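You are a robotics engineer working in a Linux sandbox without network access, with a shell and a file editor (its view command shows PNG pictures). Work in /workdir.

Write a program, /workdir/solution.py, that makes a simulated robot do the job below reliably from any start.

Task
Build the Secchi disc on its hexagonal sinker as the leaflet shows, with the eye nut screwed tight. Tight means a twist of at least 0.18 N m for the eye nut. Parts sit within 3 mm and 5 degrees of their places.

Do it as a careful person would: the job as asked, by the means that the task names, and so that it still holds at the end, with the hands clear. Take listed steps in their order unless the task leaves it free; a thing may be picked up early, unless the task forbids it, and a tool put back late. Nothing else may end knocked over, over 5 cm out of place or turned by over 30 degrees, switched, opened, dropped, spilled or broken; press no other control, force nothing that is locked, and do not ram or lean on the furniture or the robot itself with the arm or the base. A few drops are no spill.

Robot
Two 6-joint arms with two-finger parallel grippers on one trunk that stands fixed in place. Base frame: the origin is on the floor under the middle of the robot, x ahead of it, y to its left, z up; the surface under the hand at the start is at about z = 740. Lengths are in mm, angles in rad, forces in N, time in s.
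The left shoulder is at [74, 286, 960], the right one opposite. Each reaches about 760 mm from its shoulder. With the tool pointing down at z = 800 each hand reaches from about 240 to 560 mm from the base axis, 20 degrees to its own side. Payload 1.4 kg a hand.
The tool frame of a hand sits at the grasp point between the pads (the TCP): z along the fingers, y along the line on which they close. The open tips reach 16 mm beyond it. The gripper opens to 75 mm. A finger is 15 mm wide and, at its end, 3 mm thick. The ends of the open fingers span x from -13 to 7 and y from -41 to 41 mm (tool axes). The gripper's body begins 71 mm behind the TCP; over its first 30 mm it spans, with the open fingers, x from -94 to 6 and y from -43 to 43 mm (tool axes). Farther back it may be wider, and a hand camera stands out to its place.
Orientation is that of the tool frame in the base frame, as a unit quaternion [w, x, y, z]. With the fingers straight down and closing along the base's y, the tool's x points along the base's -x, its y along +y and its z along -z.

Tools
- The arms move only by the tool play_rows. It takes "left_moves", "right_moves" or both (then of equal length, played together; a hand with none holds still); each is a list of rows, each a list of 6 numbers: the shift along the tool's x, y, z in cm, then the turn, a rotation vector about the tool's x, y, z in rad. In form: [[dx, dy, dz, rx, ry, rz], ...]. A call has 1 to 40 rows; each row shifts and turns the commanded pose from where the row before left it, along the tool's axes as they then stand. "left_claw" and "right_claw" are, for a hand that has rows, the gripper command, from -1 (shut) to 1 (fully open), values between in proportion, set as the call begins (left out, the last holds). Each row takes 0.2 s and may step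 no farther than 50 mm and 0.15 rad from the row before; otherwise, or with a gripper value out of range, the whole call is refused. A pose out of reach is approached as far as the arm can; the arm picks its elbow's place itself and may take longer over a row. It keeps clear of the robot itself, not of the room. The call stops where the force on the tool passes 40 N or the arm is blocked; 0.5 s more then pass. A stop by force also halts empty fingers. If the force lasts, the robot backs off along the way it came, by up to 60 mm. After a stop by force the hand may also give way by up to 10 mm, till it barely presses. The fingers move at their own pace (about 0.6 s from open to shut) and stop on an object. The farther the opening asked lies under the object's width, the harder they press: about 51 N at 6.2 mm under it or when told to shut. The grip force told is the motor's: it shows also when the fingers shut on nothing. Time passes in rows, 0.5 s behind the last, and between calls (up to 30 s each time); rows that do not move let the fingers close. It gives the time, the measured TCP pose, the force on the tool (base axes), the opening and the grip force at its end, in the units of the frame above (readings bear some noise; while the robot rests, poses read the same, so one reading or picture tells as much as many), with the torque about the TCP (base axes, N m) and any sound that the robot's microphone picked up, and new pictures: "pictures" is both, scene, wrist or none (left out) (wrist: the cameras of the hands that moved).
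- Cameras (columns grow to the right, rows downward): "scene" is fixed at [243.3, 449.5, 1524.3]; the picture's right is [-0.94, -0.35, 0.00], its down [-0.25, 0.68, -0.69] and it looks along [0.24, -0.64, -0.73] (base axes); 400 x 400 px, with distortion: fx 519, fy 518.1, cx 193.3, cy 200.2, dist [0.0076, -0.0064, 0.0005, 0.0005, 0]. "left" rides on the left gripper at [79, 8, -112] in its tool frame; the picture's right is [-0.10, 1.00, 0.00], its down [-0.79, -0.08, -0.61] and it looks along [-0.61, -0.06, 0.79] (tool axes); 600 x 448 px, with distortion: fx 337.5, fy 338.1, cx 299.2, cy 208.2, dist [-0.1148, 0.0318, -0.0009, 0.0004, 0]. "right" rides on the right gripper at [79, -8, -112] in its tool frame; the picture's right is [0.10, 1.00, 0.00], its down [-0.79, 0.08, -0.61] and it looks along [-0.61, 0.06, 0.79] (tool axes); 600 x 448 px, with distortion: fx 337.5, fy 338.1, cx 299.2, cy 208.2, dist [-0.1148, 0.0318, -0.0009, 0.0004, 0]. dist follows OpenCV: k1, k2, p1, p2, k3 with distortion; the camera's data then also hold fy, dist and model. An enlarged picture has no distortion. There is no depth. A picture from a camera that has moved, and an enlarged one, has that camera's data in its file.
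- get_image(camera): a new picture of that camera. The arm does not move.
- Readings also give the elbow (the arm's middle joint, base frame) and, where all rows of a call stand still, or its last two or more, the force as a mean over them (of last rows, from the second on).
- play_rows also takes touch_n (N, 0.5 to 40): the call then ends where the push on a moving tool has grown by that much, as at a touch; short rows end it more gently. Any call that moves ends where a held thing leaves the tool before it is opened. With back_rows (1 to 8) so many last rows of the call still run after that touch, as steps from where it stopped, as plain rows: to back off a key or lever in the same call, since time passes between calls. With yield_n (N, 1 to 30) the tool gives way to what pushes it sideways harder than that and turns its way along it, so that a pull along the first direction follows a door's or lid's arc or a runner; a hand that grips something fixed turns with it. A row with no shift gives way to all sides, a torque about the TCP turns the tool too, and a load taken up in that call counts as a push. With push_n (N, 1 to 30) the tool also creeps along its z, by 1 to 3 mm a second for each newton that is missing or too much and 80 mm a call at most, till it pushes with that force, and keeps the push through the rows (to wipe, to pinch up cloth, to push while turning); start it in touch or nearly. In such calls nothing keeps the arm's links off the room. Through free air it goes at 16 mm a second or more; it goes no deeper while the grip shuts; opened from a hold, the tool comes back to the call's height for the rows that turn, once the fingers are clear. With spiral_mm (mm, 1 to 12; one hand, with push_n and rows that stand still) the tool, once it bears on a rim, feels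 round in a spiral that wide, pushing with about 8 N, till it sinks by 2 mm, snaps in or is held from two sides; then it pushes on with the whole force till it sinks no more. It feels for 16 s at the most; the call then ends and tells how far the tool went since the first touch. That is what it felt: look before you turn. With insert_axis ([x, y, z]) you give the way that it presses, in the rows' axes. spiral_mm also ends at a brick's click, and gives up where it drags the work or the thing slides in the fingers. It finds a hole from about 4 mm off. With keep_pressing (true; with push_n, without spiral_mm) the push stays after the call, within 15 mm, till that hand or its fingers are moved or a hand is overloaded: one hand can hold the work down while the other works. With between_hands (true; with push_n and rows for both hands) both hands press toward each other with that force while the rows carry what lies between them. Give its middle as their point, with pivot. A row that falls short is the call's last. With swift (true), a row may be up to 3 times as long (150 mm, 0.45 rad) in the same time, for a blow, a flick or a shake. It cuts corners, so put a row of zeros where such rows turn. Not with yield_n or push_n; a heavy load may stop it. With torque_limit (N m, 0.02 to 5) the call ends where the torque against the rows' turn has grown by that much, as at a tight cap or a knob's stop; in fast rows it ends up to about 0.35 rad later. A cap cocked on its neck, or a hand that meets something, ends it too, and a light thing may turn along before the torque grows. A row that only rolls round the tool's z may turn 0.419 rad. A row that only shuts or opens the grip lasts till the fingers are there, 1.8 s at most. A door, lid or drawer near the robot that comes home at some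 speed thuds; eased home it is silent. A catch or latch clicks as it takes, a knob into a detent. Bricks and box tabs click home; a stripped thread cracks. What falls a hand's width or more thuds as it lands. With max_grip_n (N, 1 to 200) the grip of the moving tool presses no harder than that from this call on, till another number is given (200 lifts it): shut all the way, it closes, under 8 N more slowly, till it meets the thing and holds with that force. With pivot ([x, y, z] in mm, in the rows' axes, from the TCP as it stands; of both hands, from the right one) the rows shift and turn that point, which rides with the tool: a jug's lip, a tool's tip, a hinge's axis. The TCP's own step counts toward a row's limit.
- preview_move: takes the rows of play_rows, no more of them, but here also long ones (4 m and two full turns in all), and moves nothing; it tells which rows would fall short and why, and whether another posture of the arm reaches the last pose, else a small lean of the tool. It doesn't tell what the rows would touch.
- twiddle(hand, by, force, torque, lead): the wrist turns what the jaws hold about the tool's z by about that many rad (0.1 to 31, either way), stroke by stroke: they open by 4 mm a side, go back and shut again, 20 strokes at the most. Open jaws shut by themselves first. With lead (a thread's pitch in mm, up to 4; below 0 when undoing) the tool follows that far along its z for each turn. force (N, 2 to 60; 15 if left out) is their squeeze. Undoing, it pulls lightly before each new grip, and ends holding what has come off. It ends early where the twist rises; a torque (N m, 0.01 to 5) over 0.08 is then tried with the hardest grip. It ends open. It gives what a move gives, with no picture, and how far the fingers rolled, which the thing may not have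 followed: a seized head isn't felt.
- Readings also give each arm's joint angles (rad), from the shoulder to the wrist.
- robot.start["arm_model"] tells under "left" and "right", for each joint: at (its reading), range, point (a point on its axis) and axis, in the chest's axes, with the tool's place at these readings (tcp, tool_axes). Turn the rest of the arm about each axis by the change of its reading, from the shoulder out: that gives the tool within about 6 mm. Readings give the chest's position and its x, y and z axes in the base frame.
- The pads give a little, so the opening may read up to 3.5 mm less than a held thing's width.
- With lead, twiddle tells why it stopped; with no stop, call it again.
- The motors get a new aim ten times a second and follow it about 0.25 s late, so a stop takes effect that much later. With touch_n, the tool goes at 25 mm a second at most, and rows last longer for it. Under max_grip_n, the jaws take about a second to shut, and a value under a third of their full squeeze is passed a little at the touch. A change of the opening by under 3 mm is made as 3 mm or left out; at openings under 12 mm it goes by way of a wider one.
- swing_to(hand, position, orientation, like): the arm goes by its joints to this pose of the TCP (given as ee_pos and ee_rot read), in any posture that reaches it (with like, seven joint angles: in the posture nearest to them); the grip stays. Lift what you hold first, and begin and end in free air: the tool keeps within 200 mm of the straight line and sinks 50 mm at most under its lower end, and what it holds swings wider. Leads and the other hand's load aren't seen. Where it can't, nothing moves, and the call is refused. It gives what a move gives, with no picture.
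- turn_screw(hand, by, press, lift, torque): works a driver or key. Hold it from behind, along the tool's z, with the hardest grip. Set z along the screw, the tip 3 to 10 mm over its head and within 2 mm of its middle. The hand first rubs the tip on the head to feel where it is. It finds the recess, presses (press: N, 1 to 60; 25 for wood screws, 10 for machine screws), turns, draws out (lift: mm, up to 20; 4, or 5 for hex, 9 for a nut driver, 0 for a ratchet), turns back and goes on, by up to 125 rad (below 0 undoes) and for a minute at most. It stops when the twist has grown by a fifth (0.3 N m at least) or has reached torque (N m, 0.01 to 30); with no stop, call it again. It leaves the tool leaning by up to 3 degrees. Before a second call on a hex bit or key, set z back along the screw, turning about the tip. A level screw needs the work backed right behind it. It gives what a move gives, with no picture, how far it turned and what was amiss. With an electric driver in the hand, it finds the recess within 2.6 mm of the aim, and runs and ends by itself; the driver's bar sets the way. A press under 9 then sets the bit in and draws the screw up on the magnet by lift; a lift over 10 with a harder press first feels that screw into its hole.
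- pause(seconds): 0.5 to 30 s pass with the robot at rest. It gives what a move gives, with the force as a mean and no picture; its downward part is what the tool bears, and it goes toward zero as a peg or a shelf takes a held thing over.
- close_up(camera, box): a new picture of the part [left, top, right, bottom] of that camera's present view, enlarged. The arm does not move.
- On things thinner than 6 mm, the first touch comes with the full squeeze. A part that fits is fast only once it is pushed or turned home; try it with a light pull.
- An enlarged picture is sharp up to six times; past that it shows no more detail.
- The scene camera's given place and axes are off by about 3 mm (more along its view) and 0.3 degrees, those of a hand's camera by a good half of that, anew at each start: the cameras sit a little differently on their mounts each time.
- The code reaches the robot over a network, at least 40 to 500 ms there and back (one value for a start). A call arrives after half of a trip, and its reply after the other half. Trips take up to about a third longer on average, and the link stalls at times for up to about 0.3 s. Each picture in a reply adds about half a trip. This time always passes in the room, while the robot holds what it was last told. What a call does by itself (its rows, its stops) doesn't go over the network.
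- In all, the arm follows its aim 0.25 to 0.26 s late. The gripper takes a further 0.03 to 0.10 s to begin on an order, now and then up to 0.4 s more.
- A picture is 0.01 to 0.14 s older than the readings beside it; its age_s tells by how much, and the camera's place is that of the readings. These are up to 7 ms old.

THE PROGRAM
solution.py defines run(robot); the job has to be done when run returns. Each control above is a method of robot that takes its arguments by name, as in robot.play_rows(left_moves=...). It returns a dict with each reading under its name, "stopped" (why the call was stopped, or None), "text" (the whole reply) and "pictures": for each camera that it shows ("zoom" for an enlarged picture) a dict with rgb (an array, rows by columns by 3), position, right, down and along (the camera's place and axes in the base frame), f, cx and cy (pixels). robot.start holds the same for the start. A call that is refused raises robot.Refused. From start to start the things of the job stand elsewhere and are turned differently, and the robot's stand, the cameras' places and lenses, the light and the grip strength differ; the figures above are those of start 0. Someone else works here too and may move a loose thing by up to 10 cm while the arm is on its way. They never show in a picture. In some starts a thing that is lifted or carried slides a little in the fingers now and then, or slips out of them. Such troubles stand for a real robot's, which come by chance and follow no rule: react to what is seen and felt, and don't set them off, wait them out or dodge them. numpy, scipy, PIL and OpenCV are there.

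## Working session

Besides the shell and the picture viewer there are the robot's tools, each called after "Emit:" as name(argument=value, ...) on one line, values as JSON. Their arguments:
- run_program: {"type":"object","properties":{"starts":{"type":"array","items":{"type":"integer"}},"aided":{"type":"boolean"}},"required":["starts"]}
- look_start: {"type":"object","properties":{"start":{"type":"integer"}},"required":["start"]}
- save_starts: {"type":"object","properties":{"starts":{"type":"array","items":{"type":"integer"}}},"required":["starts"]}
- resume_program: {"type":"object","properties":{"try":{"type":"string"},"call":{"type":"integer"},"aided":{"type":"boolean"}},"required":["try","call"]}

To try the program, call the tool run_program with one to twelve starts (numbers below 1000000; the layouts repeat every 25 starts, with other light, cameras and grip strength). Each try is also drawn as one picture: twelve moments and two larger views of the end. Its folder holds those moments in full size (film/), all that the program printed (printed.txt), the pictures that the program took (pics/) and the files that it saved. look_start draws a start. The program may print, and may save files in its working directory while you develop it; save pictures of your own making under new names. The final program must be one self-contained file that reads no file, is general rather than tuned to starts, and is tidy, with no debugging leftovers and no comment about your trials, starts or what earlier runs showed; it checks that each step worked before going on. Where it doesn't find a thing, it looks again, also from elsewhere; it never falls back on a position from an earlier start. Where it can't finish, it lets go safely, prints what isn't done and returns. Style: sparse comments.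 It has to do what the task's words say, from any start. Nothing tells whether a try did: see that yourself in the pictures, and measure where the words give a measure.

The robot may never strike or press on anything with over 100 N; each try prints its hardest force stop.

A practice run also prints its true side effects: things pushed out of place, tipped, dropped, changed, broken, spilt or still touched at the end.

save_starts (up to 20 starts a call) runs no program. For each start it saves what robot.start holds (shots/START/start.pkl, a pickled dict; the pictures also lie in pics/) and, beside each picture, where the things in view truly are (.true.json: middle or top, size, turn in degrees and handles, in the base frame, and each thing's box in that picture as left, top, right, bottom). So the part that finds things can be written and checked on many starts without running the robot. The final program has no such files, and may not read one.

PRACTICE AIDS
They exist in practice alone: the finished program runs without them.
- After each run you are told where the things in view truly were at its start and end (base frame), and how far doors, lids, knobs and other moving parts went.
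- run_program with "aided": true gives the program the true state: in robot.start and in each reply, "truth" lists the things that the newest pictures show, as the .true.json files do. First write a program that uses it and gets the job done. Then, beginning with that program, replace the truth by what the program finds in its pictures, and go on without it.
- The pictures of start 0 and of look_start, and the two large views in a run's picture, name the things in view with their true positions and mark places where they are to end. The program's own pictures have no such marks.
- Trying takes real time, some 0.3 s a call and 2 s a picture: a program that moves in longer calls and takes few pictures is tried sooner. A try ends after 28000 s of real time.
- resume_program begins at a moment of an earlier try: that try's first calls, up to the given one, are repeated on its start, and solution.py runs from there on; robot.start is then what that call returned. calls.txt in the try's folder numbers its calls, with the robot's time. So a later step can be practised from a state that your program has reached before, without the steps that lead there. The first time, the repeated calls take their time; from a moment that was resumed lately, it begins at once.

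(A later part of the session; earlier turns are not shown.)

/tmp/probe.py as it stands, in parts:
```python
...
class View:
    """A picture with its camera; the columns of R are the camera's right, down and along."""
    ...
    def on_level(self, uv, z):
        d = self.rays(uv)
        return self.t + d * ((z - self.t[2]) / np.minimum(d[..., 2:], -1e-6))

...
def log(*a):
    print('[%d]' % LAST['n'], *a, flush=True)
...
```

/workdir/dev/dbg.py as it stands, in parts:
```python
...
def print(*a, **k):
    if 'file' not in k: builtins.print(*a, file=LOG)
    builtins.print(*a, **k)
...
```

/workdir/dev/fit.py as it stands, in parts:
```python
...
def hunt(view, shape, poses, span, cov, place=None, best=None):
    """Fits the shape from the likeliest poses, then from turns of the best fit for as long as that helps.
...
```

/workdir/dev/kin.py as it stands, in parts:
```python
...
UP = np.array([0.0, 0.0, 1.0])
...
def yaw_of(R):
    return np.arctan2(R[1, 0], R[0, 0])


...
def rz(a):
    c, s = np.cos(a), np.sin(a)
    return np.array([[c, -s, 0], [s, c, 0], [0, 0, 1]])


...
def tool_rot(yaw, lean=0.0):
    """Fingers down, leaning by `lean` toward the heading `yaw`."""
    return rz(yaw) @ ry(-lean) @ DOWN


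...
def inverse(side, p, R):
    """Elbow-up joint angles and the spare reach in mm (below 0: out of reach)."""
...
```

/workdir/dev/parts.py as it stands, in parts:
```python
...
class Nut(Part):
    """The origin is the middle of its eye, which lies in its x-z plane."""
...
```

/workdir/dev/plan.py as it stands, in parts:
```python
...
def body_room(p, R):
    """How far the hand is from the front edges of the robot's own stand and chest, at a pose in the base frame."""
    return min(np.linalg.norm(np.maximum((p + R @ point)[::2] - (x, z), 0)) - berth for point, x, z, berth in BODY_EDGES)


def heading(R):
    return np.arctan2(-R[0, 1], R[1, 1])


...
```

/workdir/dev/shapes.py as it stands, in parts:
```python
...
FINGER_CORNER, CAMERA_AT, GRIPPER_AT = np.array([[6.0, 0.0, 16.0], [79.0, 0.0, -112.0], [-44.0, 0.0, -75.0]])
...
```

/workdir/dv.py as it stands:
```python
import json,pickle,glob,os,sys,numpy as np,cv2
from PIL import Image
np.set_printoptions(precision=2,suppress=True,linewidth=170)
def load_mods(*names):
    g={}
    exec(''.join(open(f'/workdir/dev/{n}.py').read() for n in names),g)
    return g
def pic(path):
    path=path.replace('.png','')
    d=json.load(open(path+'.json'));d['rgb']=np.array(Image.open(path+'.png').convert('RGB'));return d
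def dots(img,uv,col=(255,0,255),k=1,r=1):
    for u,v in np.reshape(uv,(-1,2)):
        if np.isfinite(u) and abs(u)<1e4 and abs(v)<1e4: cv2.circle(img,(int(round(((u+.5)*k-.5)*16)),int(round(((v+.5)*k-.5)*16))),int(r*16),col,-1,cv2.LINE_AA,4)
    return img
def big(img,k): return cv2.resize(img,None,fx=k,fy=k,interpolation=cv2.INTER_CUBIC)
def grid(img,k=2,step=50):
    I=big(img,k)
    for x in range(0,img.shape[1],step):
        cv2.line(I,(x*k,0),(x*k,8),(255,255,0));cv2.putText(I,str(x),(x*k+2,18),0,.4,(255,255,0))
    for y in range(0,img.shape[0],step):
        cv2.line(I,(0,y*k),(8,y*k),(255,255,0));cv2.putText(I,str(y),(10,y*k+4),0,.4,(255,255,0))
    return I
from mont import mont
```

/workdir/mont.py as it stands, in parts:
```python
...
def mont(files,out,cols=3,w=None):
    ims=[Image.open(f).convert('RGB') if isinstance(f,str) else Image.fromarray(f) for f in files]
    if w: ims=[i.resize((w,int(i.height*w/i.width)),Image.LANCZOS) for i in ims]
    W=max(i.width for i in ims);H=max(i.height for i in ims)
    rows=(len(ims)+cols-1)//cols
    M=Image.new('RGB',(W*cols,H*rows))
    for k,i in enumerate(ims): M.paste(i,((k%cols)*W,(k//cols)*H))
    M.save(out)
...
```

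```bash
cd /workdir && ls runs/040_start282/pics | head -20; head -12 runs/040_start282/calls.txt | cut -c1-200; cat dev/fit.py; head -30 dev/kin.py; cat dev/dbg.py
```

```text
000_left.json
000_left.png
000_right.json
000_right.png
000_scene.json
000_scene.png
005_left.json
005_left.png
008_left.json
008_left.png
010_left.json
010_left.png
013_left.json
013_left.png
017_left.json
017_left.png
019_left.json
019_left.png
022_left.json
022_left.png
1 3.8 s play_rows
2 5.5 s play_rows
3 9.6 s play_rows
4 9.9 s get_image
5 13.2 s play_rows
6 13.4 s get_image
7 17.5 s play_rows
8 17.7 s get_image
9 21.0 s play_rows
10 21.2 s get_image
11 25.7 s play_rows
12 29.8 s play_rows


# An edge model is an array of rows: point, tangent, inward direction, colour that grows inward.
PLAIN = np.zeros(3)
GREEN = np.array([-0.9, 0.8, 0.1])
RED = np.array([0.8, -0.6, -0.2])
YELLOW = np.array([0.55, 0.25, -0.8])
DARK = np.array([-0.33, -0.33, -0.33])


def edge_rows(P, T, inward=PLAIN, cue=PLAIN):
    return np.concatenate([np.broadcast_to(a, P.shape) for a in (P, T, inward, cue)], 1)


def line(a, b, n, inward=PLAIN, cue=PLAIN):
    a, b = np.asarray(a, float), np.asarray(b, float)
    return edge_rows(a + np.linspace(0.08, 0.92, n)[:, None] * (b - a), unit(b - a), inward, cue)


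def compass(n):
    a = (np.arange(n) + 0.5) * 2 * np.pi / n
    return np.stack([np.cos(a), np.sin(a), 0 * a], 1)


def cylinder(eye, r, z0, z1, n, cue=PLAIN, creases=True):
    """The outline of an upright cylinder, and the near half of the rim that faces the eye."""
    e = compass(n)
    near = e @ eye > r
    out = []
    for z, facing, inward in ((z1, eye[2] > z1, -UP), (z0, eye[2] < z0, UP)):
        P, T = r * e + z * UP, np.cross(UP, e)
        out.append(edge_rows(P, T, -e if facing else inward, cue)[near != facing])
        if facing and creases:
            out.append(edge_rows(P, T)[near])
    d = np.hypot(eye[0], eye[1])
    for s in (-1, 1) if d > r else ():
        side = rz(s * np.arccos(r / d)) @ [eye[0] / d, eye[1] / d, 0]
        out.append(line(r * side + z0 * UP, r * side + z1 * UP, max(2, min(n, int(n * (z1 - z0) / r / 6))), -side, cue))
    return np.concatenate(out)


def prism(eye, r, z0, z1, foot):
    """The edges of a hexagonal prism with two corners on the x axis."""
    V = [rz(i * np.pi / 3) @ [r, 0, 0] for i in range(7)]
    facing = [(V[i] + V[i + 1]) @ (eye - V[i]) > 0 for i in range(6)]
    out = []
    for i in range(6):
        if facing[i] or not foot:
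            out.append(line(V[i] + z1 * UP, V[i + 1] + z1 * UP, 10))
        if facing[i] or facing[i - 1]:
            out.append(line(V[i] + z0 * UP, V[i] + z1 * UP, 5))
        if facing[i] and foot:
            out.append(line(V[i] + z0 * UP, V[i + 1] + z0 * UP, 10, UP, -GREEN))
    return np.concatenate(out)


def moved(E, R, t):
    return np.concatenate([E[:, :3] @ R.T + t, E[:, 3:6] @ R.T, E[:, 6:9] @ R.T, E[:, 9:]], 1)


def lengths(view, E):
    """How much of each edge's length is left when the camera sees it aslant."""
    sight = E[:, :3] - view.t
    return np.linalg.norm(np.cross(E[:, 3:6], sight), axis=1) / np.linalg.norm(sight, axis=1)


def edge_profiles(view, E, steps):
    """Pixels, normals and edge strengths along the normals, for edges given in the base frame."""
    uv = view.project(E[:, :3])
    along = view.project(E[:, :3] + 0.1 * E[:, 3:6]) - uv
    along /= np.maximum(np.linalg.norm(along, axis=1), 1e-9)[:, None]
    normal = along[:, ::-1] * [1, -1]
    inward = view.project(E[:, :3] + 0.1 * E[:, 6:9]) - uv
    normal[(normal * inward).sum(1) < 0] *= -1
    at = uv[:, None] + np.r_[steps[0] - 1, steps[0] - 0.5, steps, steps[-1] + 0.5, steps[-1] + 1][:, None] * normal[:, None]
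    colour = sum(sample(view.smooth, at + k * along[:, None]) for k in (-1.5, 0, 1.5)) / 3
    change, mean = (colour[:, 4:] - colour[:, :-4]) / 2, (colour[:, 4:] + colour[:, :-4]) / 2
    plain = np.linalg.norm(change, axis=2) / 1.7
    growth = change / (mean + 20)
    tint = 1.9 * np.einsum('nkc,nc->nk', growth, E[:, 9:]) / (np.linalg.norm(growth, axis=2) + 1e-6)
    return uv, normal, plain * np.where(E[:, 9:].any(1)[:, None], np.clip(tint, 0, 1.5), 1)


def find_edges(view, E, reach):
    """The best edge pixel within reach of each model point, its normal and a weight."""
    steps = np.arange(-reach - 1, reach + 1.1, 0.5)
    uv, normal, s = edge_profiles(view, E, steps)
    peak = np.zeros(s.shape, bool)
    peak[:, 1:-1] = (s[:, 1:-1] >= s[:, :-2]) & (s[:, 1:-1] > s[:, 2:])
    merit = peak * s / (s + 8) * np.exp(-0.5 * (steps / (0.8 * reach)) ** 2)
    n, k = np.arange(len(s)), np.clip(merit.argmax(1), 1, len(steps) - 2)
    a, b, c = s[n, k - 1], s[n, k], s[n, k + 1]
    offset = steps[k] + np.clip(0.25 * (a - c) / np.minimum(a - 2 * b + c, -1e-6), -0.5, 0.5)
    return uv + offset[:, None] * normal, normal, np.clip((b * peak[n, k] - 1.5) / 4, 0, 1)


class Fit:
    """Fits a rigid shape to the edges in a view.

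    x is the turn about the origin and the shift from the first guess (R, t), with prior covariance `cov`;
    `reaches` are the search distances in mm. `support` is the share of the model that lies on edges, and `evidence`
    the length that does, less the length that doesn't.
    """

    def __init__(self, view, shape, R, t, cov, reaches, start=None):
        cov = np.diag(np.square(cov)) if np.ndim(cov) == 1 else cov
        prior = np.linalg.inv(cov)
        self.x = np.zeros(6) if start is None else np.array(start, float)
        self.cov, self.support, self.count = cov, 0.0, 0
        for reach in reaches:
            self.R, self.t = rot(self.x[:3]) @ R, t + self.x[3:]
            found = self.match(view, shape, reach)
            if found is None:
                self.support, self.count = 0.0, 0
                break
            r, J, weight, spread, fine, length = found
            dx = np.zeros(6)
            for c in (2.5, 1.8, 1.3, 1, 1):
                w = weight / (1 + ((r + J @ dx) / (c * spread)) ** 2) ** 2 / (1.5 * spread) ** 2
                H = J.T @ (J * w[:, None]) + prior
                dx = -np.linalg.solve(H, J.T @ (w * r) + prior @ self.x)
            self.x = self.x + dx
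            self.cov, self.count = np.linalg.inv(H), length.sum()
            self.support = float(length @ (weight * (np.abs(r + J @ dx) < fine)) / self.count)
        self.R, self.t, self.evidence = rot(self.x[:3]) @ R, t + self.x[3:], (2 * self.support - 1) * self.count

    def meets(self, support, count):
        return self.support >= support and self.count >= count

    def match(self, view, shape, reach):
        E = moved(shape((view.t - self.t) @ self.R), self.R, self.t)
        E = E[view.sees(E[:, :3])]
        if len(E) < 4:
            return None
        P = E[:, :3]
        scale = view.f[0] / np.median((P - view.t) @ view.R[:, 2])
        pixels = float(np.clip(np.rint(reach * scale), 2, 45))
        seen, normal, weight = find_edges(view, E, pixels)
        uv = view.project(P)
        grad = np.stack([((view.project(P + 0.01 * e) - uv) * normal).sum(1) / 0.01 for e in np.eye(3)], 1)
        J = np.concatenate([np.cross(P - self.t, grad), grad], 1)
        spread, fine = np.full(len(P), max(0.6, pixels / 4)), np.full(len(P), max(0.9, 0.35 * scale))
        return ((uv - seen) * normal).sum(1), J, weight, spread, fine, lengths(view, E)


def search(view, shape, poses, span):
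    """Slides the shape over the picture by up to `span` mm in each pose; gives (merit, R, t, new pixel of t), best first."""
    k = min(1.0, min(1.3, 27 / span) / view.scale(poses[0][1]))
    small = cv2.resize(view.smooth, None, fx=k, fy=k, interpolation=cv2.INTER_AREA)
    gx, gy = (cv2.Sobel(small, cv2.CV_32F, *d) / 8 for d in ((1, 0), (0, 1)))
    field = (np.square(gx + 1j * gy).sum(2) / ((gx * gx + gy * gy).sum(2) + 40))
    field = cv2.GaussianBlur(np.dstack([field.real, field.imag]).astype(np.float32), (0, 0), 1.0)
    n = int(np.ceil(span * k * view.scale(poses[0][1]) / 1.5))
    shifts = 1.5 * np.mgrid[-n:n + 1, -n:n + 1].reshape(2, -1).T
    out = []
    for R, t in poses:
        E = moved(shape((view.t - t) @ R), R, t)
        E = E[view.sees(E[:, :3])]
        if len(E) > 12:
            uv = view.project(E[:, :3])
            along = (view.project(E[:, :3] + 0.1 * E[:, 3:6]) - uv) @ [1, 1j]
            across = -np.square(along / np.maximum(np.abs(along), 1e-9))
            seen, length = sample(field, (uv + 0.5) * k - 0.5 + shifts[:, None]), lengths(view, E)
            merit = (seen[..., 0] * across.real + seen[..., 1] * across.imag) @ length
            out.append((merit.max(), R, t, view.project(t) + shifts[merit.argmax()] / k))
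    return sorted(out, key=lambda item: -item[0])


def hunt(view, shape, poses, span, cov, place=None, best=None):
    """Fits the shape from the likeliest poses, then from turns of the best fit for as long as that helps.

    `place` gives the point on a pixel's ray at which a pose starts; without it, the pose keeps its distance.
    """
    for again in range(4):
        known = best
        for _, R, t, uv in search(view, shape, poses, span)[:6]:
            t = place(R, t, uv) if place else view.t + view.rays(uv) * ((t - view.t) @ view.R[:, 2])
            fit = Fit(view, shape, R, t, cov, np.geomspace(max(3, span / 6), 0.5, 7))
            if best is None or fit.evidence > best.evidence + 3:
                best = fit
        if best is None or not 0.3 < best.support < 0.85 or (again and best is known):
            break
        poses, span = [(rot(v) @ best.R, best.t) for v in 0.2 * np.mgrid[-1:2, -1:2, -2:3].reshape(3, -1).T], 7
    return best
"""Builds the Secchi disc on its sinker: cushion, disc, cushion, collar, and the eye nut screwed tight.

The hand cameras find the parts by fitting their edges, and correct the arms' poses by the edges of the work board.
"""
from collections import namedtuple
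from functools import lru_cache

import numpy as np
import cv2
from scipy.optimize import minimize
from scipy.spatial.transform import Rotation as Rot

UP = np.array([0.0, 0.0, 1.0])
Q_LOW = np.array([-2.583, -1.535, 0.035, -1.535, 0.035, -2.059])
Q_HIGH = np.array([3.019, 2.059, 3.054, 1.535, 3.106, 2.059])
UPPER, FORE, FORE_BEND = 264.0, np.hypot(245.0, 60.0), np.arctan2(60.0, 245.0)


def rot(v):
    return cv2.Rodrigues(np.asarray(v, float).reshape(3))[0]


def rotvec(R):
    return Rot.from_matrix(R).as_rotvec()


def unit(v):
    v = np.asarray(v, float)
    return v / np.linalg.norm(v)



import pickle, time, base64
np.set_printoptions(precision=2, suppress=True, linewidth=200)
LAST = {'n': 0, 'pics': 0, 'keep': [], 'ck': {}, 'calls': []}
RESUME = None
LIMIT = 100000
import io, builtins
LOG = io.StringIO()
def print(*a, **k):
    if 'file' not in k: builtins.print(*a, file=LOG)
    builtins.print(*a, **k)
def log(*a):
    print('[%d]' % LAST['n'], *a, flush=True, file=LOG)
def tr(part, t):
    if 'board' not in LAST: return None
    b = LAST['board']; R = rz(np.radians(b['yaw'] + 90)); S = np.r_[b['centre'][:2], 748] - R @ [0, 50, 0]
    T = [t for t in LAST['T'] if (part.name if part.name != 'disc' else 'quartered') in t['name']]
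    if not T or t is None: return None
    k = min(T, key=lambda k: np.linalg.norm((k['centre'] - S) @ R - t))
    return (k['centre'] - S) @ R, k['yaw'], k['tilt']
def truly(job, part, fit=None):
    fit = fit or part
    k = tr(part, fit.t)
    if k is None: return 'true ?' if 'board' in LAST else ''
    c = fit.t - fit.R[:, 2] * {'eye nut': 6.5, 'disc': 3.0}.get(part.name, 0)
    return 'ERR %s yaw %s tilt %s' % (np.round(c - k[0], 1), k[1], k[2])
def keep(tag, view, part, fit, arm=None):
    LAST['keep'].append(dict(tag=tag, n=LAST['n'], pic=LAST['pics'], R=view.R, t=view.t, hidden=cv2.imencode('.png', view.hidden)[1].tobytes(), name=part and part.name,
        pR=part and part.R, pt=part and part.t, fR=fit.R, ft=fit.t, support=fit.support, true=part and tr(part, fit.t), arm=arm and (arm.p, arm.R, arm.gap),
        bench=bench_state(LAST['job'].bench)))
def bench_state(b):
    return [(p.pose, p.hand and p.hand.name, p.t is not None and (p.R, p.t), getattr(p, 'steady', False)) for p in b.parts], [b.parts.index(p) for p in b.stack]
def checkpoint(job):
    LAST['ck'][LAST['n']] = pickle.dumps((bench_state(job.bench), [(a.error, a.cov, a.q, a.play, a.mount, a.aim, {k: v for k, v in a.lens.__dict__.items() if k not in ('rgb', 'smooth', 'hidden')}) for a in job.arms], job.arm and job.arm.name, LAST['n']))
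    log('STEP', [p.name for p in job.bench.stack], 'board', LAST.get('board', {}).get('centre'), LAST.get('board', {}).get('yaw'), 'cpu %.0f' % time.process_time())
def resume(job):
    LAST['job'] = job
    if RESUME is None: return False
    (parts, stack), arms, name, LAST['n'] = pickle.loads(base64.b64decode(RESUME))
    by = {a.name: a for a in job.arms}
    for p, (pose, hand, _, steady) in zip(job.bench.parts, parts): p.pose, p.hand, p.steady = pose, by.get(hand), steady
    job.bench.stack = [job.bench.parts[i] for i in stack]
    for a, (a.error, a.cov, a.q, a.play, a.mount, a.aim, lens) in zip(job.arms, arms):
        a.lens = View.__new__(View); a.lens.__dict__.update(lens); a.correct(a.error)
    job.arm, job.spread = by.get(name), lambda: None
    for a in job.arms: a.astray = False
    return True
def spy(job, tag):
    r = job.arm.robot
    if 'scene' not in LAST: LAST['scene'] = View(r.get_image(camera='scene')['pictures']['scene'])
    v = LAST['scene']; X = job.arm.to_base(np.array([0, 0, 51.]), DOWN)[0]; c = v.project(X); h = 125 * v.scale(X)
    c = np.clip(c, h, 400 - h)
    w = View(r.close_up(camera='scene', box=[int(k) for k in np.r_[c - h, c + h]])['pictures']['zoom'])
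    D = job.bench.disc
    if 'dfit' not in LAST:
        fits = [Fit(w, D.edges, rz(a), X + d, [.03, .03, .1, 10, 10, 10], (14, 9, 6, 4, 3, 2, 1)) for a in (0,) for d in np.mgrid[-8:9:8, -8:9:8, 0:1].reshape(3, -1).T]
        LAST['dfit'] = max(fits, key=lambda f: f.support)
    f0 = LAST['dfit']
    f = Fit(w, D.edges, f0.R, f0.t, [.03, .03, .15, 3, 3, .5], (9, 6, 4, 3, 2, 1))
    tru = [(t['name'][-6:], t['yaw'], t['tilt']) for t in LAST.get('T', []) if any(k in t['name'] for k in ('quartered', 'sinker', 'nut'))]
    log('spy', tag, LAST['pics'], 'yaw %.2f' % np.degrees(yaw_of(f.R)), np.degrees(rotvec(f.R @ f0.R.T)[:2]), f.t - f0.t, round(f.support, 2), tru)
class Spy:
    def __init__(self, robot):
        self.__dict__['r'] = robot
        self.note(robot.start)
    def note(self, r):
        T = r.get('truth')
        if isinstance(T, dict):
            T = T.get('things', sum([v['things'] if isinstance(v, dict) else v for v in T.values()], []))
        if T:
            LAST['T'] = T
            for t in T:
                if 'work board' in t['name']: LAST['board'] = t
        LAST['pics'] += len(r.get('pictures') or {})
        if r.get('sound'): log('SOUND', r['sound'])
        if r.get('stopped'): log('STOPPED', r['stopped'])
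    def __getattr__(self, k):
        f = getattr(self.r, k)
        if not callable(f) or k == 'Refused': return f
        def g(**kw):
            if LAST['n'] > LIMIT: raise SystemExit
            r = f(**kw); LAST['n'] += 1; self.note(r); return r
        return g
_run = run
def run(robot):
    if RESUME is not None:
        blank = dict(rgb=np.zeros((8, 8, 3), np.uint8), right=[1, 0, 0], down=[0, 1, 0], along=[0, 0, 1], position=[0, 0, 0], f=1, cx=0, cy=0)
        robot.start['pictures'] = dict(left=blank, right=blank); Arm.find_mount = lambda *a: None
    try:
        _run(Spy(robot))
    finally:
        open('log.txt', 'w').write(LOG.getvalue())
        pickle.dump(LAST['keep'], open('keep.pkl', 'wb')); pickle.dump(LAST['ck'], open('ck.pkl', 'wb'))
```

```bash
cd /workdir && cat dev/shapes.py; cat mont.py; cat sheet.py; cat ed.py
```

```text
# Places count from the foot of the sinker's socket, in the board's axes: x toward the leaflet, y toward the stand.
BOARD_TOP, TABLE, WALL_X = 748.0, -8.0, 250.0
LEAFLET_X, LEAFLET_HALF, LEAFLET_SLOPE = 120.0, 255.0, 0.48
BOARD_AT, BOARD_HALF = np.array([0.0, 50.0, 0.0]), np.array([105.0, 265.0])
STAND_AT, STAND_R, STAND_H, PIN_H = np.array([0.0, 210.0, 0.0]), 30.0, 16.0, 26.0
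SOCKET_R, SOCKET_H, HEX_R, HEX_H, STUD_R, STUD_H = 39.3, 14.0, 28.9, 30.0, 3.9, 87.0
FINGER_BACK = np.array([(22.5, -47.0), (11.1, -20.0), (7.2, -10.0), (5.6, 0.0), (3.1, 13.7)])
FINGER_SLANT = np.array([(-46.1, -42.0), (-17.9, 0.0), (-5.9, 14.0)])
FINGER_CORNER, CAMERA_AT, GRIPPER_AT = np.array([[6.0, 0.0, 16.0], [79.0, 0.0, -112.0], [-44.0, 0.0, -75.0]])


def finger_edges(gap):
    out = []
    for s in (-1, 1):
        back = [(6, s * (gap / 2 + y), z) for y, z in FINGER_BACK]
        slant = [(x, s * gap / 2, z) for x, z in FINGER_SLANT]
        out += [line(a, b, n, [0, -s, 0], DARK) for a, b, n in zip(back, back[1:], (12, 4, 5, 7))]
        out += [line(a, b, n, [0, s, 0], DARK) for a, b, n in zip(slant, slant[1:], (12, 7))]
        out.append(line((6, s * (gap / 2 + 1.8), 15.2), (6, s * (gap / 2 + 0.6), 15.2), 2, -UP, DARK))
    return np.concatenate(out)


def hand_hulls(gap):
    """Convex pieces that cover what a hand's camera sees of the hand, in tool axes."""
    hulls = [[(x, y, z) for x in (-94, 8) for y in (-64, 64) for z in (-60, -100)]]
    for s in (-1, 1):
        for part in (((6, 0, 16), (6, 3, 16), (-6, 0, 16), (-26, 0, -10), (6, 7.5, -10), (6, 0, -10)),
                     ((-26, 0, -10), (6, 7.5, -10), (6, 0, -10), (-70, 0, -70), (6, 26, -52), (6, 26, -70), (6, 0, -70))):
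            hulls.append([(x, s * (gap / 2 + y), z) for x, y, z in part])
    return [np.array(h, float) for h in hulls]


@lru_cache(None)
def hand_balls(gap):
    """Rows of x, y, z and radius that outline the hand, in tool axes; the fingers' have no radius."""
    out = []
    for z in (16, 12, 8, 4, 0, -5, -10, -17, -25, -35, -47, -58):
        thick, front = np.interp(z, *FINGER_BACK.T[::-1]), np.interp(z, *FINGER_SLANT.T[::-1])
        for x in np.linspace(front, 6, 5):
            out += [(x, s * (gap / 2 + y), z, 0) for s in (-1, 1) for y in (0, np.interp(x, (front, 6), (3, thick)))]
    out += [(x, y, -76, 14) for x in (-80, -56, -32, -8) for y in (-52, -26, 0, 26, 52)]
    out += [(x, 0, -110, 12) for x in (15, 32, 50)]
    return np.array(out + [(*CAMERA_AT, 28), (-44, 0, -130, 50), (-44, 0, -190, 60)], float)


def column_depth(P, r, z0, z1, flat=None):
    """Signed distance to an upright cylinder, or to a column whose sideways distance is `flat`."""
    a = np.hypot(P[..., 0], P[..., 1]) - r if flat is None else flat
    b = np.abs(P[..., 2] - (z0 + z1) / 2) - (z1 - z0) / 2
    return np.minimum(np.maximum(a, b), 0) + np.hypot(np.maximum(a, 0), np.maximum(b, 0))


def off_board(P):
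    return (np.abs(P[..., :2] - BOARD_AT[:2]) - BOARD_HALF).max(-1)


def floor_depth(P):
    return np.minimum(P[..., 2] - TABLE, column_depth(P, 0, -50, 0, off_board(P)))


def backdrop_depth(P, leaflet):
    x, y, z = np.moveaxis(P - leaflet, -1, 0)
    face = (LEAFLET_SLOPE * z - x) / np.hypot(1, LEAFLET_SLOPE)
    return np.minimum(np.maximum(face, np.abs(y) - LEAFLET_HALF), WALL_X + 0.3 * P[..., 2] - P[..., 0])


def stand_depth(P):
    return column_depth(P - STAND_AT, STAND_R, -20, STAND_H)


def fixture_depth(P):
    across = np.abs(P @ compass(6).T).max(-1)
    return np.min([column_depth(P, 0, -20, SOCKET_H, across - 0.866 * SOCKET_R),
                   column_depth(P, 0, 0, HEX_H, across - 0.866 * HEX_R), column_depth(P, STUD_R, 0, STUD_H),
                   stand_depth(P), column_depth(P - STAND_AT, 4, 0, PIN_H)], 0)


def unhidden(P, eye, depth):
    """Which points the eye sees past a body that lies close to them."""
    toward = (eye - P) / np.linalg.norm(eye - P, axis=1)[:, None]
    return depth(P[:, None] + np.arange(0, 46, 2.0)[:, None] * toward[:, None]).min(1) > -0.75


def drum(r, z0, z1, n=16):
    return np.concatenate([r * compass(n) + z * UP for z in (z0, z1)])


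def board_edges(eye):
    V = [BOARD_AT + np.r_[BOARD_HALF * k, 0] for k in ((1, 1), (-1, 1), (-1, -1), (1, -1), (1, 1))]
    out = []
    for a, b in zip(V, V[1:]):
        inward = np.cross(UP, unit(b - a))
        shift = 0.45 * inward + (-6.8 if inward @ (eye - a) < 0 else -1.2) * UP
        out.append(line(a + shift, b + shift, int(np.linalg.norm(b - a) / 6), inward, GREEN))
    return np.concatenate(out)


def stud_edges(eye, z0):
    side = unit(np.cross(UP, eye)) * STUD_R
    return np.concatenate([line(s * side + z0 * UP, s * side + (STUD_H - 2) * UP, 16) for s in (-1, 1)])


def sinker_edges(eye):
    return np.concatenate([prism(eye, SOCKET_R, 0, SOCKET_H, True), prism(eye, HEX_R, SOCKET_H, HEX_H - 0.7, False)])
import sys
from PIL import Image
def mont(files,out,cols=3,w=None):
    ims=[Image.open(f).convert('RGB') if isinstance(f,str) else Image.fromarray(f) for f in files]
    if w: ims=[i.resize((w,int(i.height*w/i.width)),Image.LANCZOS) for i in ims]
    W=max(i.width for i in ims);H=max(i.height for i in ims)
    rows=(len(ims)+cols-1)//cols
    M=Image.new('RGB',(W*cols,H*rows))
    for k,i in enumerate(ims): M.paste(i,((k%cols)*W,(k//cols)*H))
    M.save(out)
if __name__=='__main__':
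    mont(sys.argv[4:],sys.argv[1],int(sys.argv[2]),int(sys.argv[3]) or None)
# sheet.py RUN first last [width cols]
from dv import *
r,a,b=sys.argv[1],int(sys.argv[2]),int(sys.argv[3]);w=int(sys.argv[4]) if len(sys.argv)>4 else 200;c=int(sys.argv[5]) if len(sys.argv)>5 else 9
F=sorted(glob.glob(f'runs/{r}/pics/*.png'),key=lambda f:int(os.path.basename(f).split('_')[0]))
F=[f for f in F if a<=int(os.path.basename(f).split('_')[0])<=b and 'scene' not in f]
h=w*448//600;S=np.zeros((-(-len(F)//c)*h,c*w,3),np.uint8)
for i,f in enumerate(F):
    I=cv2.resize(np.array(Image.open(f).convert('RGB')),(w,h),interpolation=cv2.INTER_AREA)[::-1,::-1].copy()
    cv2.putText(I,os.path.basename(f)[:-4].replace('_zoom','').replace('_right','r').replace('_left','l'),(3,14),0,.5,(255,0,255),2);S[i//c*h:i//c*h+h,i%c*w:i%c*w+w]=I
Image.fromarray(S).save('m.png');print(len(F))
def sub(f, *pairs):
    s=open('/workdir/dev/%s.py'%f).read()
    for a,b in pairs:
        if isinstance(a,tuple):
            i=s.index(a[0]); j=s.index(a[1],i) if a[1] else len(s); s=s[:i]+b+s[j:]
        else:
            assert s.count(a)==1,(f,a,s.count(a)); s=s.replace(a,b)
    open('/workdir/dev/%s.py'%f,'w').write(s)
```

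```bash
cd /workdir && cat > c1.py <<'E'
from dv import *
g=load_mods('kin','cam','fit','shapes','parts','arm','bench');g['log']=lambda *a:0;g['keep']=lambda *a:0
for r,n in (('040_start282','005_left'),('040_start282','008_left'),('040_start282','010_left'),('040_start282','013_left'),('040_start282','000_right'),('040_start276','005_left')):
    p=pic(f'runs/{r}/pics/{n}');v=g['View'](p)
    R,G,B=np.moveaxis(v.smooth,-1,0)
    k=(G-R)/(G+15)
    print(r,n,'green share',(k>0.17).mean().round(3),'hist',np.histogram(k,np.arange(-.3,.55,.05))[0]*100//k.size, 'median',np.median(v.smooth.reshape(-1,3),0))
mont([f'runs/040_start282/pics/{n}.png' for n in ('005_left','008_left','000_left','000_right')],'m.png',2,500)
E
OMP_NUM_THREADS=1 python3 c1.py
```

```text
040_start282 005_left green share 0.008 hist [ 0  0  5 74 10  0  0  0  2  5  0  0  0  0  0  0] median [173.5  152.96 123.76]
040_start282 008_left green share 0.017 hist [ 0  0  3 79  7  0  0  0  2  6  0  0  0  0  0  0] median [169.43 148.56 119.71]
040_start282 010_left green share 0.01 hist [ 0  0  5 76 10  0  0  0  1  3  0  0  0  0  0  0] median [183.43 161.62 135.04]
040_start282 013_left green share 0.009 hist [ 0  0  6 82  6  0  0  0  1  2  0  0  0  0  0  0] median [188.27 164.07 130.39]
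040_start282 000_right green share 0.107 hist [ 0  0  0  0 12 73  1  0  0  0  9  0  0  0  0  0] median [142.76 139.58 117.96]
040_start276 005_left green share 0.082 hist [ 0  0  0  0  2 84  2  0  0  0  3  4  0  0  0  0] median [160.08 157.6  139.37]
```

View /workdir/m.png

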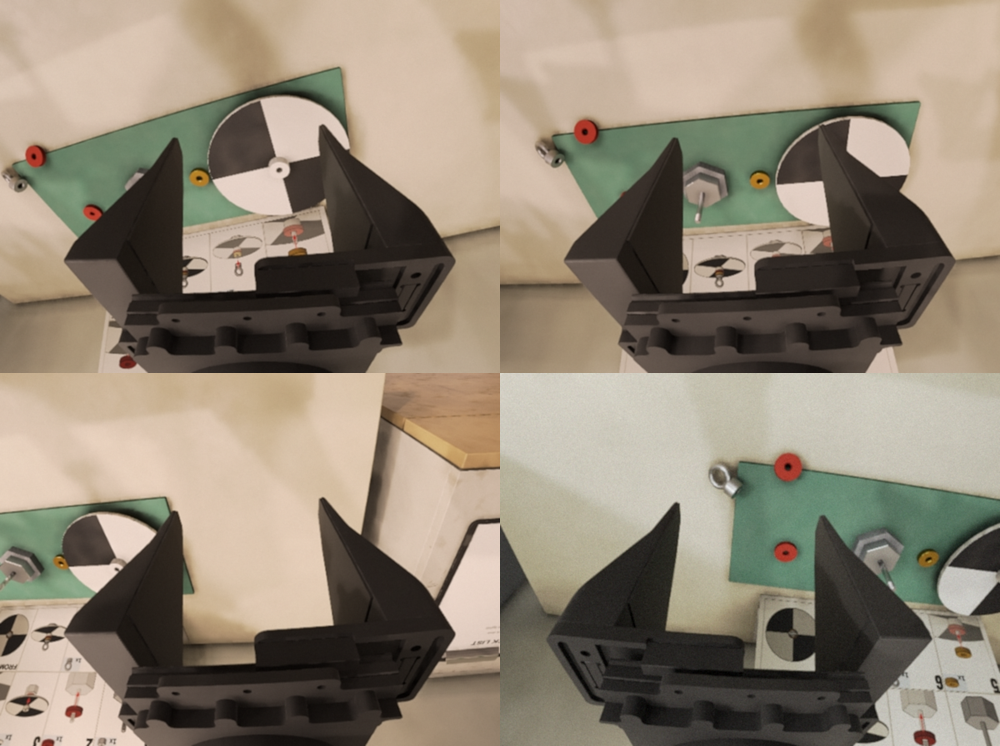

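```bash
cd /workdir && cat > c2.py <<'E'
from dv import *
g=load_mods('kin','cam','fit','shapes','parts','arm','bench')
seen={}
for d in sorted(glob.glob('runs/0[1-4]*_start*')):
    s=int(d.split('start')[1])
    if s in seen or not os.path.exists(d+'/pics/000_left.png'): continue
    for c in ('left','right'):
        F=sorted(glob.glob(f'{d}/pics/*_{c}.png'),key=lambda f:int(os.path.basename(f).split('_')[0]))
        if len(F)<2: continue
        I=np.array(Image.open(F[1]).convert('RGB')).astype(np.float32); I=cv2.GaussianBlur(I,(0,0),1.5)
        body=I[350:400,200:400].reshape(-1,3).mean(0)
        top=I[:230].reshape(-1,3); lum=top.mean(1)
        tab=np.median(top[lum>np.percentile(lum,50)],0)
        k=(top[:,1]-top[:,0])/(top[:,1]+15); k0=(tab[1]-tab[0])/(tab[1]+15)
        b=np.median(top[k>k0+.17],0) if (k>k0+.17).sum()>500 else np.full(3,np.nan)
        seen.setdefault(s,{})[c]=(body,tab,b)
pickle.dump(seen,open('cols.pkl','wb'))
rows=np.array([np.r_[s,c=='left',body,tab,b] for s in seen for c,(body,tab,b) in seen[s].items()])
print(len(rows))
def ch(x): return np.log(x[:,[0,2]]/x[:,[1]])
B,T,G=ch(rows[:,2:5]),ch(rows[:,5:8]),ch(rows[:,8:11])
P=[0,2,10,50,90,98,100]
for n,x in (('body',B),('table',T),('board',G),('table-body',T-B),('board-body',G-B),('board-table',G-T)):
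    print(n,'r/g',np.nanpercentile(x[:,0],P),'b/g',np.nanpercentile(x[:,1],P))
print('lum body',np.percentile(rows[:,3],P),'table',np.percentile(rows[:,6],P),'board',np.nanpercentile(rows[:,9],P))
k=(rows[:,9]-rows[:,8])/(rows[:,9]+15);print('k board',np.nanpercentile(k,P)); k=(rows[:,6]-rows[:,5])/(rows[:,6]+15);print('k table',np.nanpercentile(k,P))
for i in np.argsort(-T[:,0])[:6]: print(rows[i].round())
for i in np.argsort(T[:,0])[:4]: print(rows[i].round())
E
OMP_NUM_THREADS=1 python3 c2.py
```

```text
261
body r/g [-0.14 -0.05 -0.02  0.03  0.08  0.11  0.17] b/g [-0.12 -0.1  -0.07 -0.01  0.04  0.08  0.1 ]
table r/g [-0.11 -0.03 -0.01  0.02  0.05  0.08  0.13] b/g [-0.11 -0.11 -0.09 -0.05 -0.03 -0.    0.03]
board r/g [-0.48 -0.41 -0.37 -0.31 -0.27 -0.23 -0.19] b/g [-0.23 -0.2  -0.17 -0.12 -0.07 -0.03 -0.01]
table-body r/g [-0.06 -0.05 -0.03 -0.01  0.01  0.03  0.05] b/g [-0.1  -0.09 -0.07 -0.04 -0.02  0.    0.01]
board-body r/g [-0.39 -0.37 -0.36 -0.34 -0.33 -0.32 -0.3 ] b/g [-0.14 -0.13 -0.12 -0.11 -0.09 -0.08 -0.08]
board-table r/g [-0.41 -0.39 -0.37 -0.34 -0.31 -0.3  -0.28] b/g [-0.12 -0.11 -0.09 -0.06 -0.03 -0.02 -0.01]
lum body [28.81 36.26 43.27 53.5  64.66 73.35 82.46] table [118.8  170.73 182.4  204.47 225.68 239.62 248.11] board [ 65.76 100.51 111.7  130.75 149.62 165.39 176.45]
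k board [0.16 0.18 0.21 0.24 0.27 0.3  0.34]
k table [-0.13 -0.07 -0.05 -0.02  0.01  0.03  0.1 ]
[122.   0.  64.  56.  52. 234. 204. 183. 116. 144. 122.]
[220.   0.  56.  49.  46. 210. 186. 169.  99. 123. 105.]
[282.   1.  48.  40.  36. 213. 191. 171. 108. 130. 104.]
[ 49.   0.  63.  56.  52. 208. 190. 172. 102. 128. 110.]
[284.   0.  49.  43.  39. 201. 186. 168.  95. 119.  98.]
[248.   0.  32.  29.  27. 128. 119. 110.  49.  66.  56.]
[111.   1.  59.  68.  73. 205. 229. 233.  90. 145. 141.]
[201.   1.  55.  59.  65. 211. 226. 232. 102. 153. 151.]
[272.   1.  69.  73.  75. 209. 221. 217.  97. 142. 132.]
[243.   0.  54.  58.  62. 185. 193. 196.  81. 123. 121.]
```

```bash
cd /workdir && cut -c1-220 runs/040_start276/printed.txt | uniq -c | head -20; wc -l runs/040_start276/calls.txt; ls runs/040_start276/pics/*.png | wc -l; python3 - <<'E'
from dv import *
F=sorted(glob.glob('runs/040_start276/pics/*.json'),key=lambda f:int(os.path.basename(f).split('_')[0]))
last=None
for f in F[-420:-330]:
    d=json.load(open(f))
    if 'zoom' in f: continue
    print(os.path.basename(f),np.array(d['position']),np.array(d['along']),np.array(d['right']))
E
```

```text
     34 Trying again: the eye nut keeps moving
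      1 Not done: not on the sinker: eye nut
      1 Not done: the eye nut is not tight.
981 runs/040_start276/calls.txt
503
311_right.json [ 244.  -151.8  836.3] [ 0.38  0.9  -0.2 ] [-0.92  0.34 -0.21]
314_right.json [ 212.6 -131.7  835.9] [ 0.61  0.77 -0.19] [-0.79  0.59 -0.16]
318_right.json [ 212.8 -130.1  803.5] [ 0.62  0.76 -0.19] [-0.78  0.6  -0.16]
346_right.json [292.8 -56.8 944.8] [ 0.01 -0.21 -0.98] [-0.83 -0.55  0.11]
360_right.json [295.4 -58.8 959.7] [ 0.03 -0.24 -0.97] [-0.83 -0.55  0.11]
365_left.json [252.5  15.3 891.5] [ 0.41 -0.86 -0.29] [0.91 0.41 0.07]
368_left.json [252.3  15.2 890.5] [ 0.41 -0.86 -0.29] [0.91 0.41 0.07]
371_left.json [252.3  15.1 890.4] [ 0.41 -0.86 -0.29] [0.91 0.41 0.07]
375_left.json [252.3  15.1 890.1] [ 0.41 -0.86 -0.29] [0.91 0.41 0.07]
378_left.json [252.3  15.1 890.1] [ 0.41 -0.86 -0.29] [0.91 0.41 0.07]
381_left.json [252.3  15.  890.1] [ 0.41 -0.86 -0.29] [0.91 0.41 0.07]
386_left.json [251.9  14.1 890.8] [ 0.42 -0.86 -0.29] [0.91 0.41 0.07]
389_left.json [252.5  14.  890.6] [ 0.42 -0.86 -0.28] [0.91 0.42 0.07]
392_left.json [252.4  14.  890.6] [ 0.42 -0.86 -0.28] [0.91 0.42 0.07]
395_left.json [251.7  13.8 889.9] [ 0.42 -0.86 -0.29] [0.91 0.42 0.07]
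398_left.json [252.4  14.3 889.9] [ 0.42 -0.86 -0.29] [0.91 0.42 0.07]
401_left.json [252.4  14.2 889.9] [ 0.42 -0.86 -0.29] [0.91 0.42 0.07]
406_left.json [253.2  13.9 890.1] [ 0.42 -0.86 -0.28] [0.91 0.42 0.07]
409_left.json [253.1  13.9 890. ] [ 0.42 -0.86 -0.28] [0.91 0.42 0.07]
412_left.json [254.1  13.8 889.8] [ 0.42 -0.86 -0.28] [0.91 0.42 0.07]
415_left.json [253.6  14.4 890.1] [ 0.42 -0.86 -0.29] [0.91 0.41 0.07]
418_left.json [253.6  14.3 890.1] [ 0.42 -0.86 -0.29] [0.91 0.41 0.07]
421_left.json [253.8  14.5 889.8] [ 0.42 -0.86 -0.29] [0.91 0.42 0.07]
425_left.json [253.1  13.  890.6] [ 0.42 -0.86 -0.28] [0.91 0.42 0.07]
428_left.json [253.1  13.1 890.5] [ 0.42 -0.86 -0.28] [0.91 0.42 0.07]
431_left.json [253.1  13.1 890.4] [ 0.42 -0.86 -0.28] [0.91 0.42 0.07]
434_left.json [253.   13.2 890.4] [ 0.42 -0.86 -0.28] [0.91 0.42 0.07]
438_left.json [253.   13.2 890.4] [ 0.42 -0.86 -0.28] [0.91 0.42 0.07]
441_left.json [252.9  13.2 890.3] [ 0.42 -0.86 -0.28] [0.91 0.42 0.07]
446_left.json [252.3  14.5 890.1] [ 0.42 -0.86 -0.28] [0.91 0.42 0.07]
449_left.json [253.2  14.4 889.9] [ 0.42 -0.86 -0.28] [0.91 0.41 0.07]
452_left.json [252.4  14.4 890.1] [ 0.42 -0.86 -0.29] [0.9  0.42 0.07]
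455_left.json [252.4  14.4 889.9] [ 0.42 -0.86 -0.29] [0.9  0.42 0.07]
458_left.json [252.5  14.4 889.9] [ 0.42 -0.86 -0.29] [0.9  0.42 0.07]
461_left.json [252.5  14.4 889.9] [ 0.42 -0.86 -0.29] [0.9  0.42 0.07]
465_left.json [252.8  13.2 891.7] [ 0.42 -0.86 -0.28] [0.91 0.42 0.07]
468_left.json [253.8  14.1 889.7] [ 0.42 -0.86 -0.28] [0.91 0.42 0.07]
472_left.json [252.7  13.5 889.9] [ 0.43 -0.86 -0.28] [0.9  0.43 0.06]
475_left.json [253.2  14.1 889.9] [ 0.42 -0.86 -0.28] [0.91 0.42 0.06]
478_left.json [253.1  14.  889.8] [ 0.42 -0.86 -0.28] [0.91 0.42 0.06]
481_left.json [253.1  14.  889.8] [ 0.42 -0.86 -0.28] [0.91 0.42 0.06]
485_left.json [253.3  12.5 890.6] [ 0.42 -0.86 -0.28] [0.9  0.42 0.07]
488_left.json [253.3  12.5 890.6] [ 0.42 -0.86 -0.28] [0.9  0.42 0.07]
491_left.json [253.3  12.5 890.6] [ 0.42 -0.86 -0.28] [0.9  0.42 0.07]
```

```bash
cd /workdir && sed -n 355,385p runs/040_start276/calls.txt | tr '\n' ';'; ls runs/040_start276/pics | sed -n '/^3[56789]/p' | grep png | tr '\n' ' '; python3 sheet.py 040_start276 340 386 300 5
```

```text
355 441.8 s play_rows;356 442.0 s get_image;357 442.3 s close_up;358 443.8 s play_rows;359 444.0 s get_image;360 444.4 s close_up;361 446.4 s play_rows;362 447.9 s play_rows;363 448.1 s get_image;364 448.5 s close_up;365 450.0 s play_rows;366 450.2 s get_image;367 450.5 s close_up;368 452.0 s play_rows;369 452.2 s get_image;370 452.6 s close_up;371 454.7 s play_rows;372 454.9 s get_image;373 455.2 s close_up;374 456.7 s play_rows;375 456.9 s get_image;376 457.2 s close_up;377 458.7 s play_rows;378 458.9 s get_image;379 459.3 s close_up;380 461.3 s play_rows;381 462.9 s play_rows;382 463.1 s get_image;383 463.4 s close_up;384 464.9 s play_rows;385 465.1 s get_image;360_right.png 361_zoom.png 365_left.png 366_zoom.png 368_left.png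 369_zoom.png 371_left.png 372_zoom.png 375_left.png 376_zoom.png 378_left.png 379_zoom.png 381_left.png 382_zoom.png 386_left.png 387_zoom.png 389_left.png 390_zoom.png 392_left.png 393_zoom.png 395_left.png 396_zoom.png 398_left.png 399_zoom.png 17
```

View /workdir/m.png

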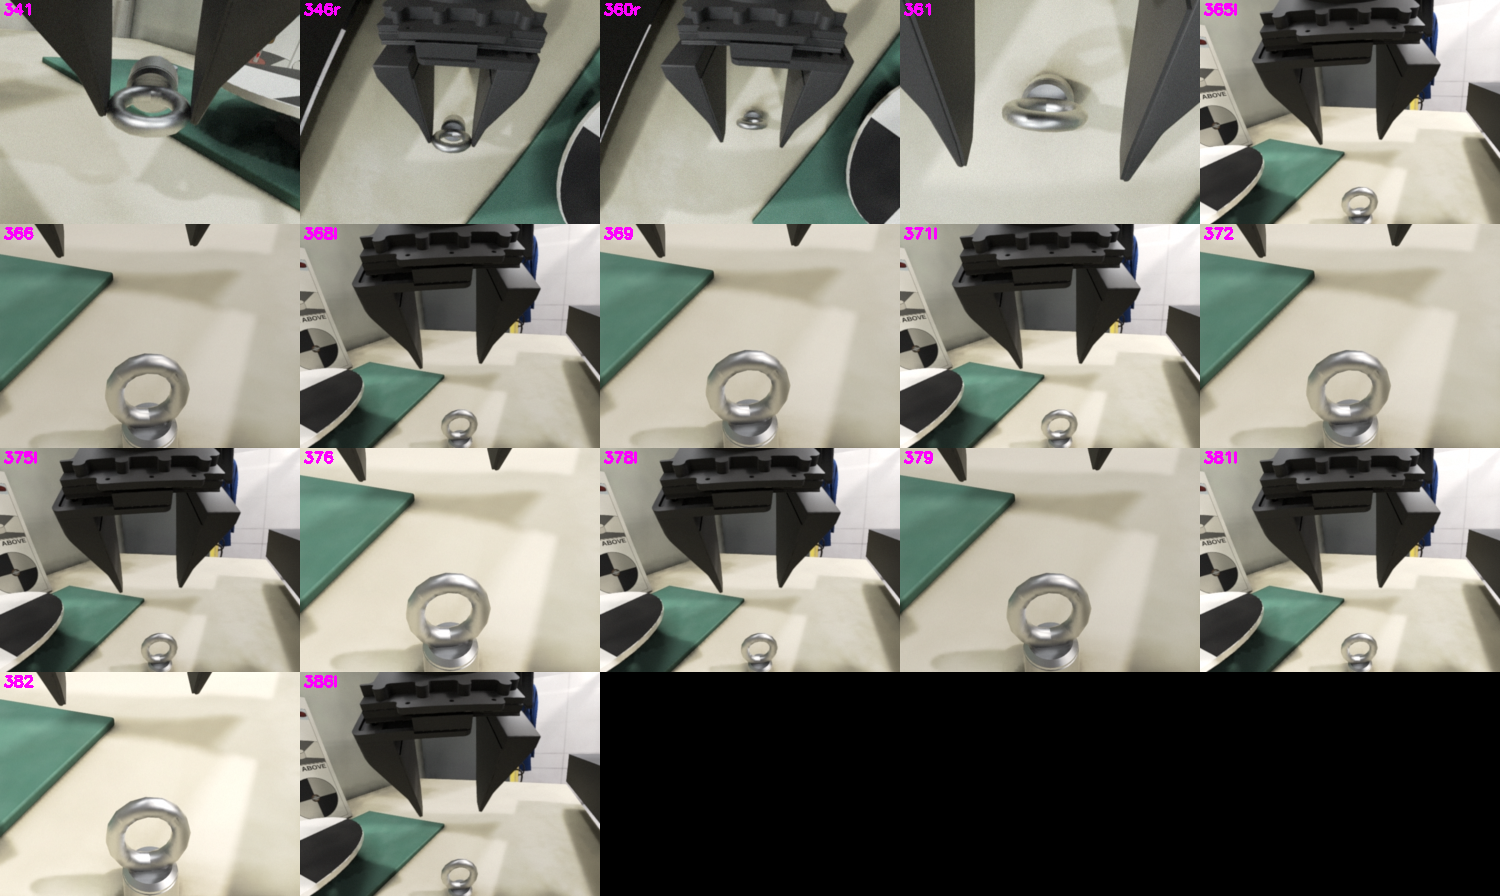

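```bash
cd /workdir && cat > c3.py <<'E'
from dv import *
g=load_mods('kin','cam','fit','shapes','parts','arm','bench','plan');g['log']=lambda *a:0;g['keep']=lambda *a:0
globals().update(g)
s0=View(pic('runs/040_start276/pics/000_left'))
# nominal lens in tool axes
Rl=np.array([[-0.10,1,0],[-.79,-.08,-.61],[-.61,-.06,.79]]).T;u,_,vt=np.linalg.svd(Rl);Rl=u@vt;tl=np.array([79,8,-112.])
nut=Nut()
for n in ('366','376','399','492'):
    v=View(pic(f'runs/040_start276/pics/{n}_zoom'));w=View(pic(f'runs/040_start276/pics/{int(n)-1}_left'))
    R=w.R@Rl.T;p=w.t-R@tl
    best=None
    for z in (760,770,780,790,800):
        X=v.on_level(np.array([305,100.]),z)
        poses=[(rz(a),X) for a in np.radians(np.arange(0,180,20))]
        best=hunt(v,nut.edges,poses,16,[.15,.15,.15,5,5,5],None,best)
    print(n,round(best.support,2),'nut',best.t,'tool',p,'lean',np.arccos(-R[2,2]).round(2),'head',heading(R).round(2),'nut yaw',yaw_of(best.R).round(2),best.R[:,2],'tool-nut in heading axes',(p-best.t)@rz(heading(R)))
    q,sp=inverse(1,p,R);print(q,sp,body_room(p,R))
for lean in (.5,.63,.75):
    R=tool_rot(0,lean);print(lean,np.array([-6*(1-lean/.785),0,-10])-R@FINGER_CORNER+45*UP)
E
OMP_NUM_THREADS=1 python3 c3.py
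```

```text
366 0.82 nut [ 304.81 -102.    769.11] tool [ 308.84 -101.64  846.76] lean 0.62 head -1.06 nut yaw 0.52 [ 0.01 -0.04  1.  ] tool-nut in heading axes [ 1.64  3.69 77.65]
[ 1.01  0.51  1.82  0.19  1.55 -0.05] 152.3099644238696 58.48068455100011
376 0.81 nut [ 304.89 -102.32  769.02] tool [ 308.56 -101.68  844.86] lean 0.62 head -1.06 nut yaw 0.52 [ 0.01 -0.04  1.  ] tool-nut in heading axes [ 1.22  3.52 75.84]
[ 1.01  0.51  1.82  0.19  1.55 -0.04] 152.02238768920813 57.64845967371788
399 0.83 nut [ 305.34 -101.53  769.06] tool [ 309.45 -102.33  845.27] lean 0.63 head -1.06 nut yaw 0.51 [ 0.01 -0.04  1.  ] tool-nut in heading axes [ 2.72  3.19 76.21]
[ 1.01  0.51  1.82  0.19  1.55 -0.04] 152.10394715297662 57.65991994597938
492 0.83 nut [ 305.57 -101.94  769.12] tool [ 310.9  -104.02  846.4 ] lean 0.63 head -1.05 nut yaw 0.51 [ 0.01 -0.04  1.  ] tool-nut in heading axes [ 4.45  3.6  77.27]
[ 1.01  0.51  1.81  0.19  1.55 -0.04] 150.4322896736851 58.80466450531506
0.5 [-4.58  0.   51.92]
0.63 [-5.76  0.   51.46]
0.75 [-6.78  0.   50.8 ]
```

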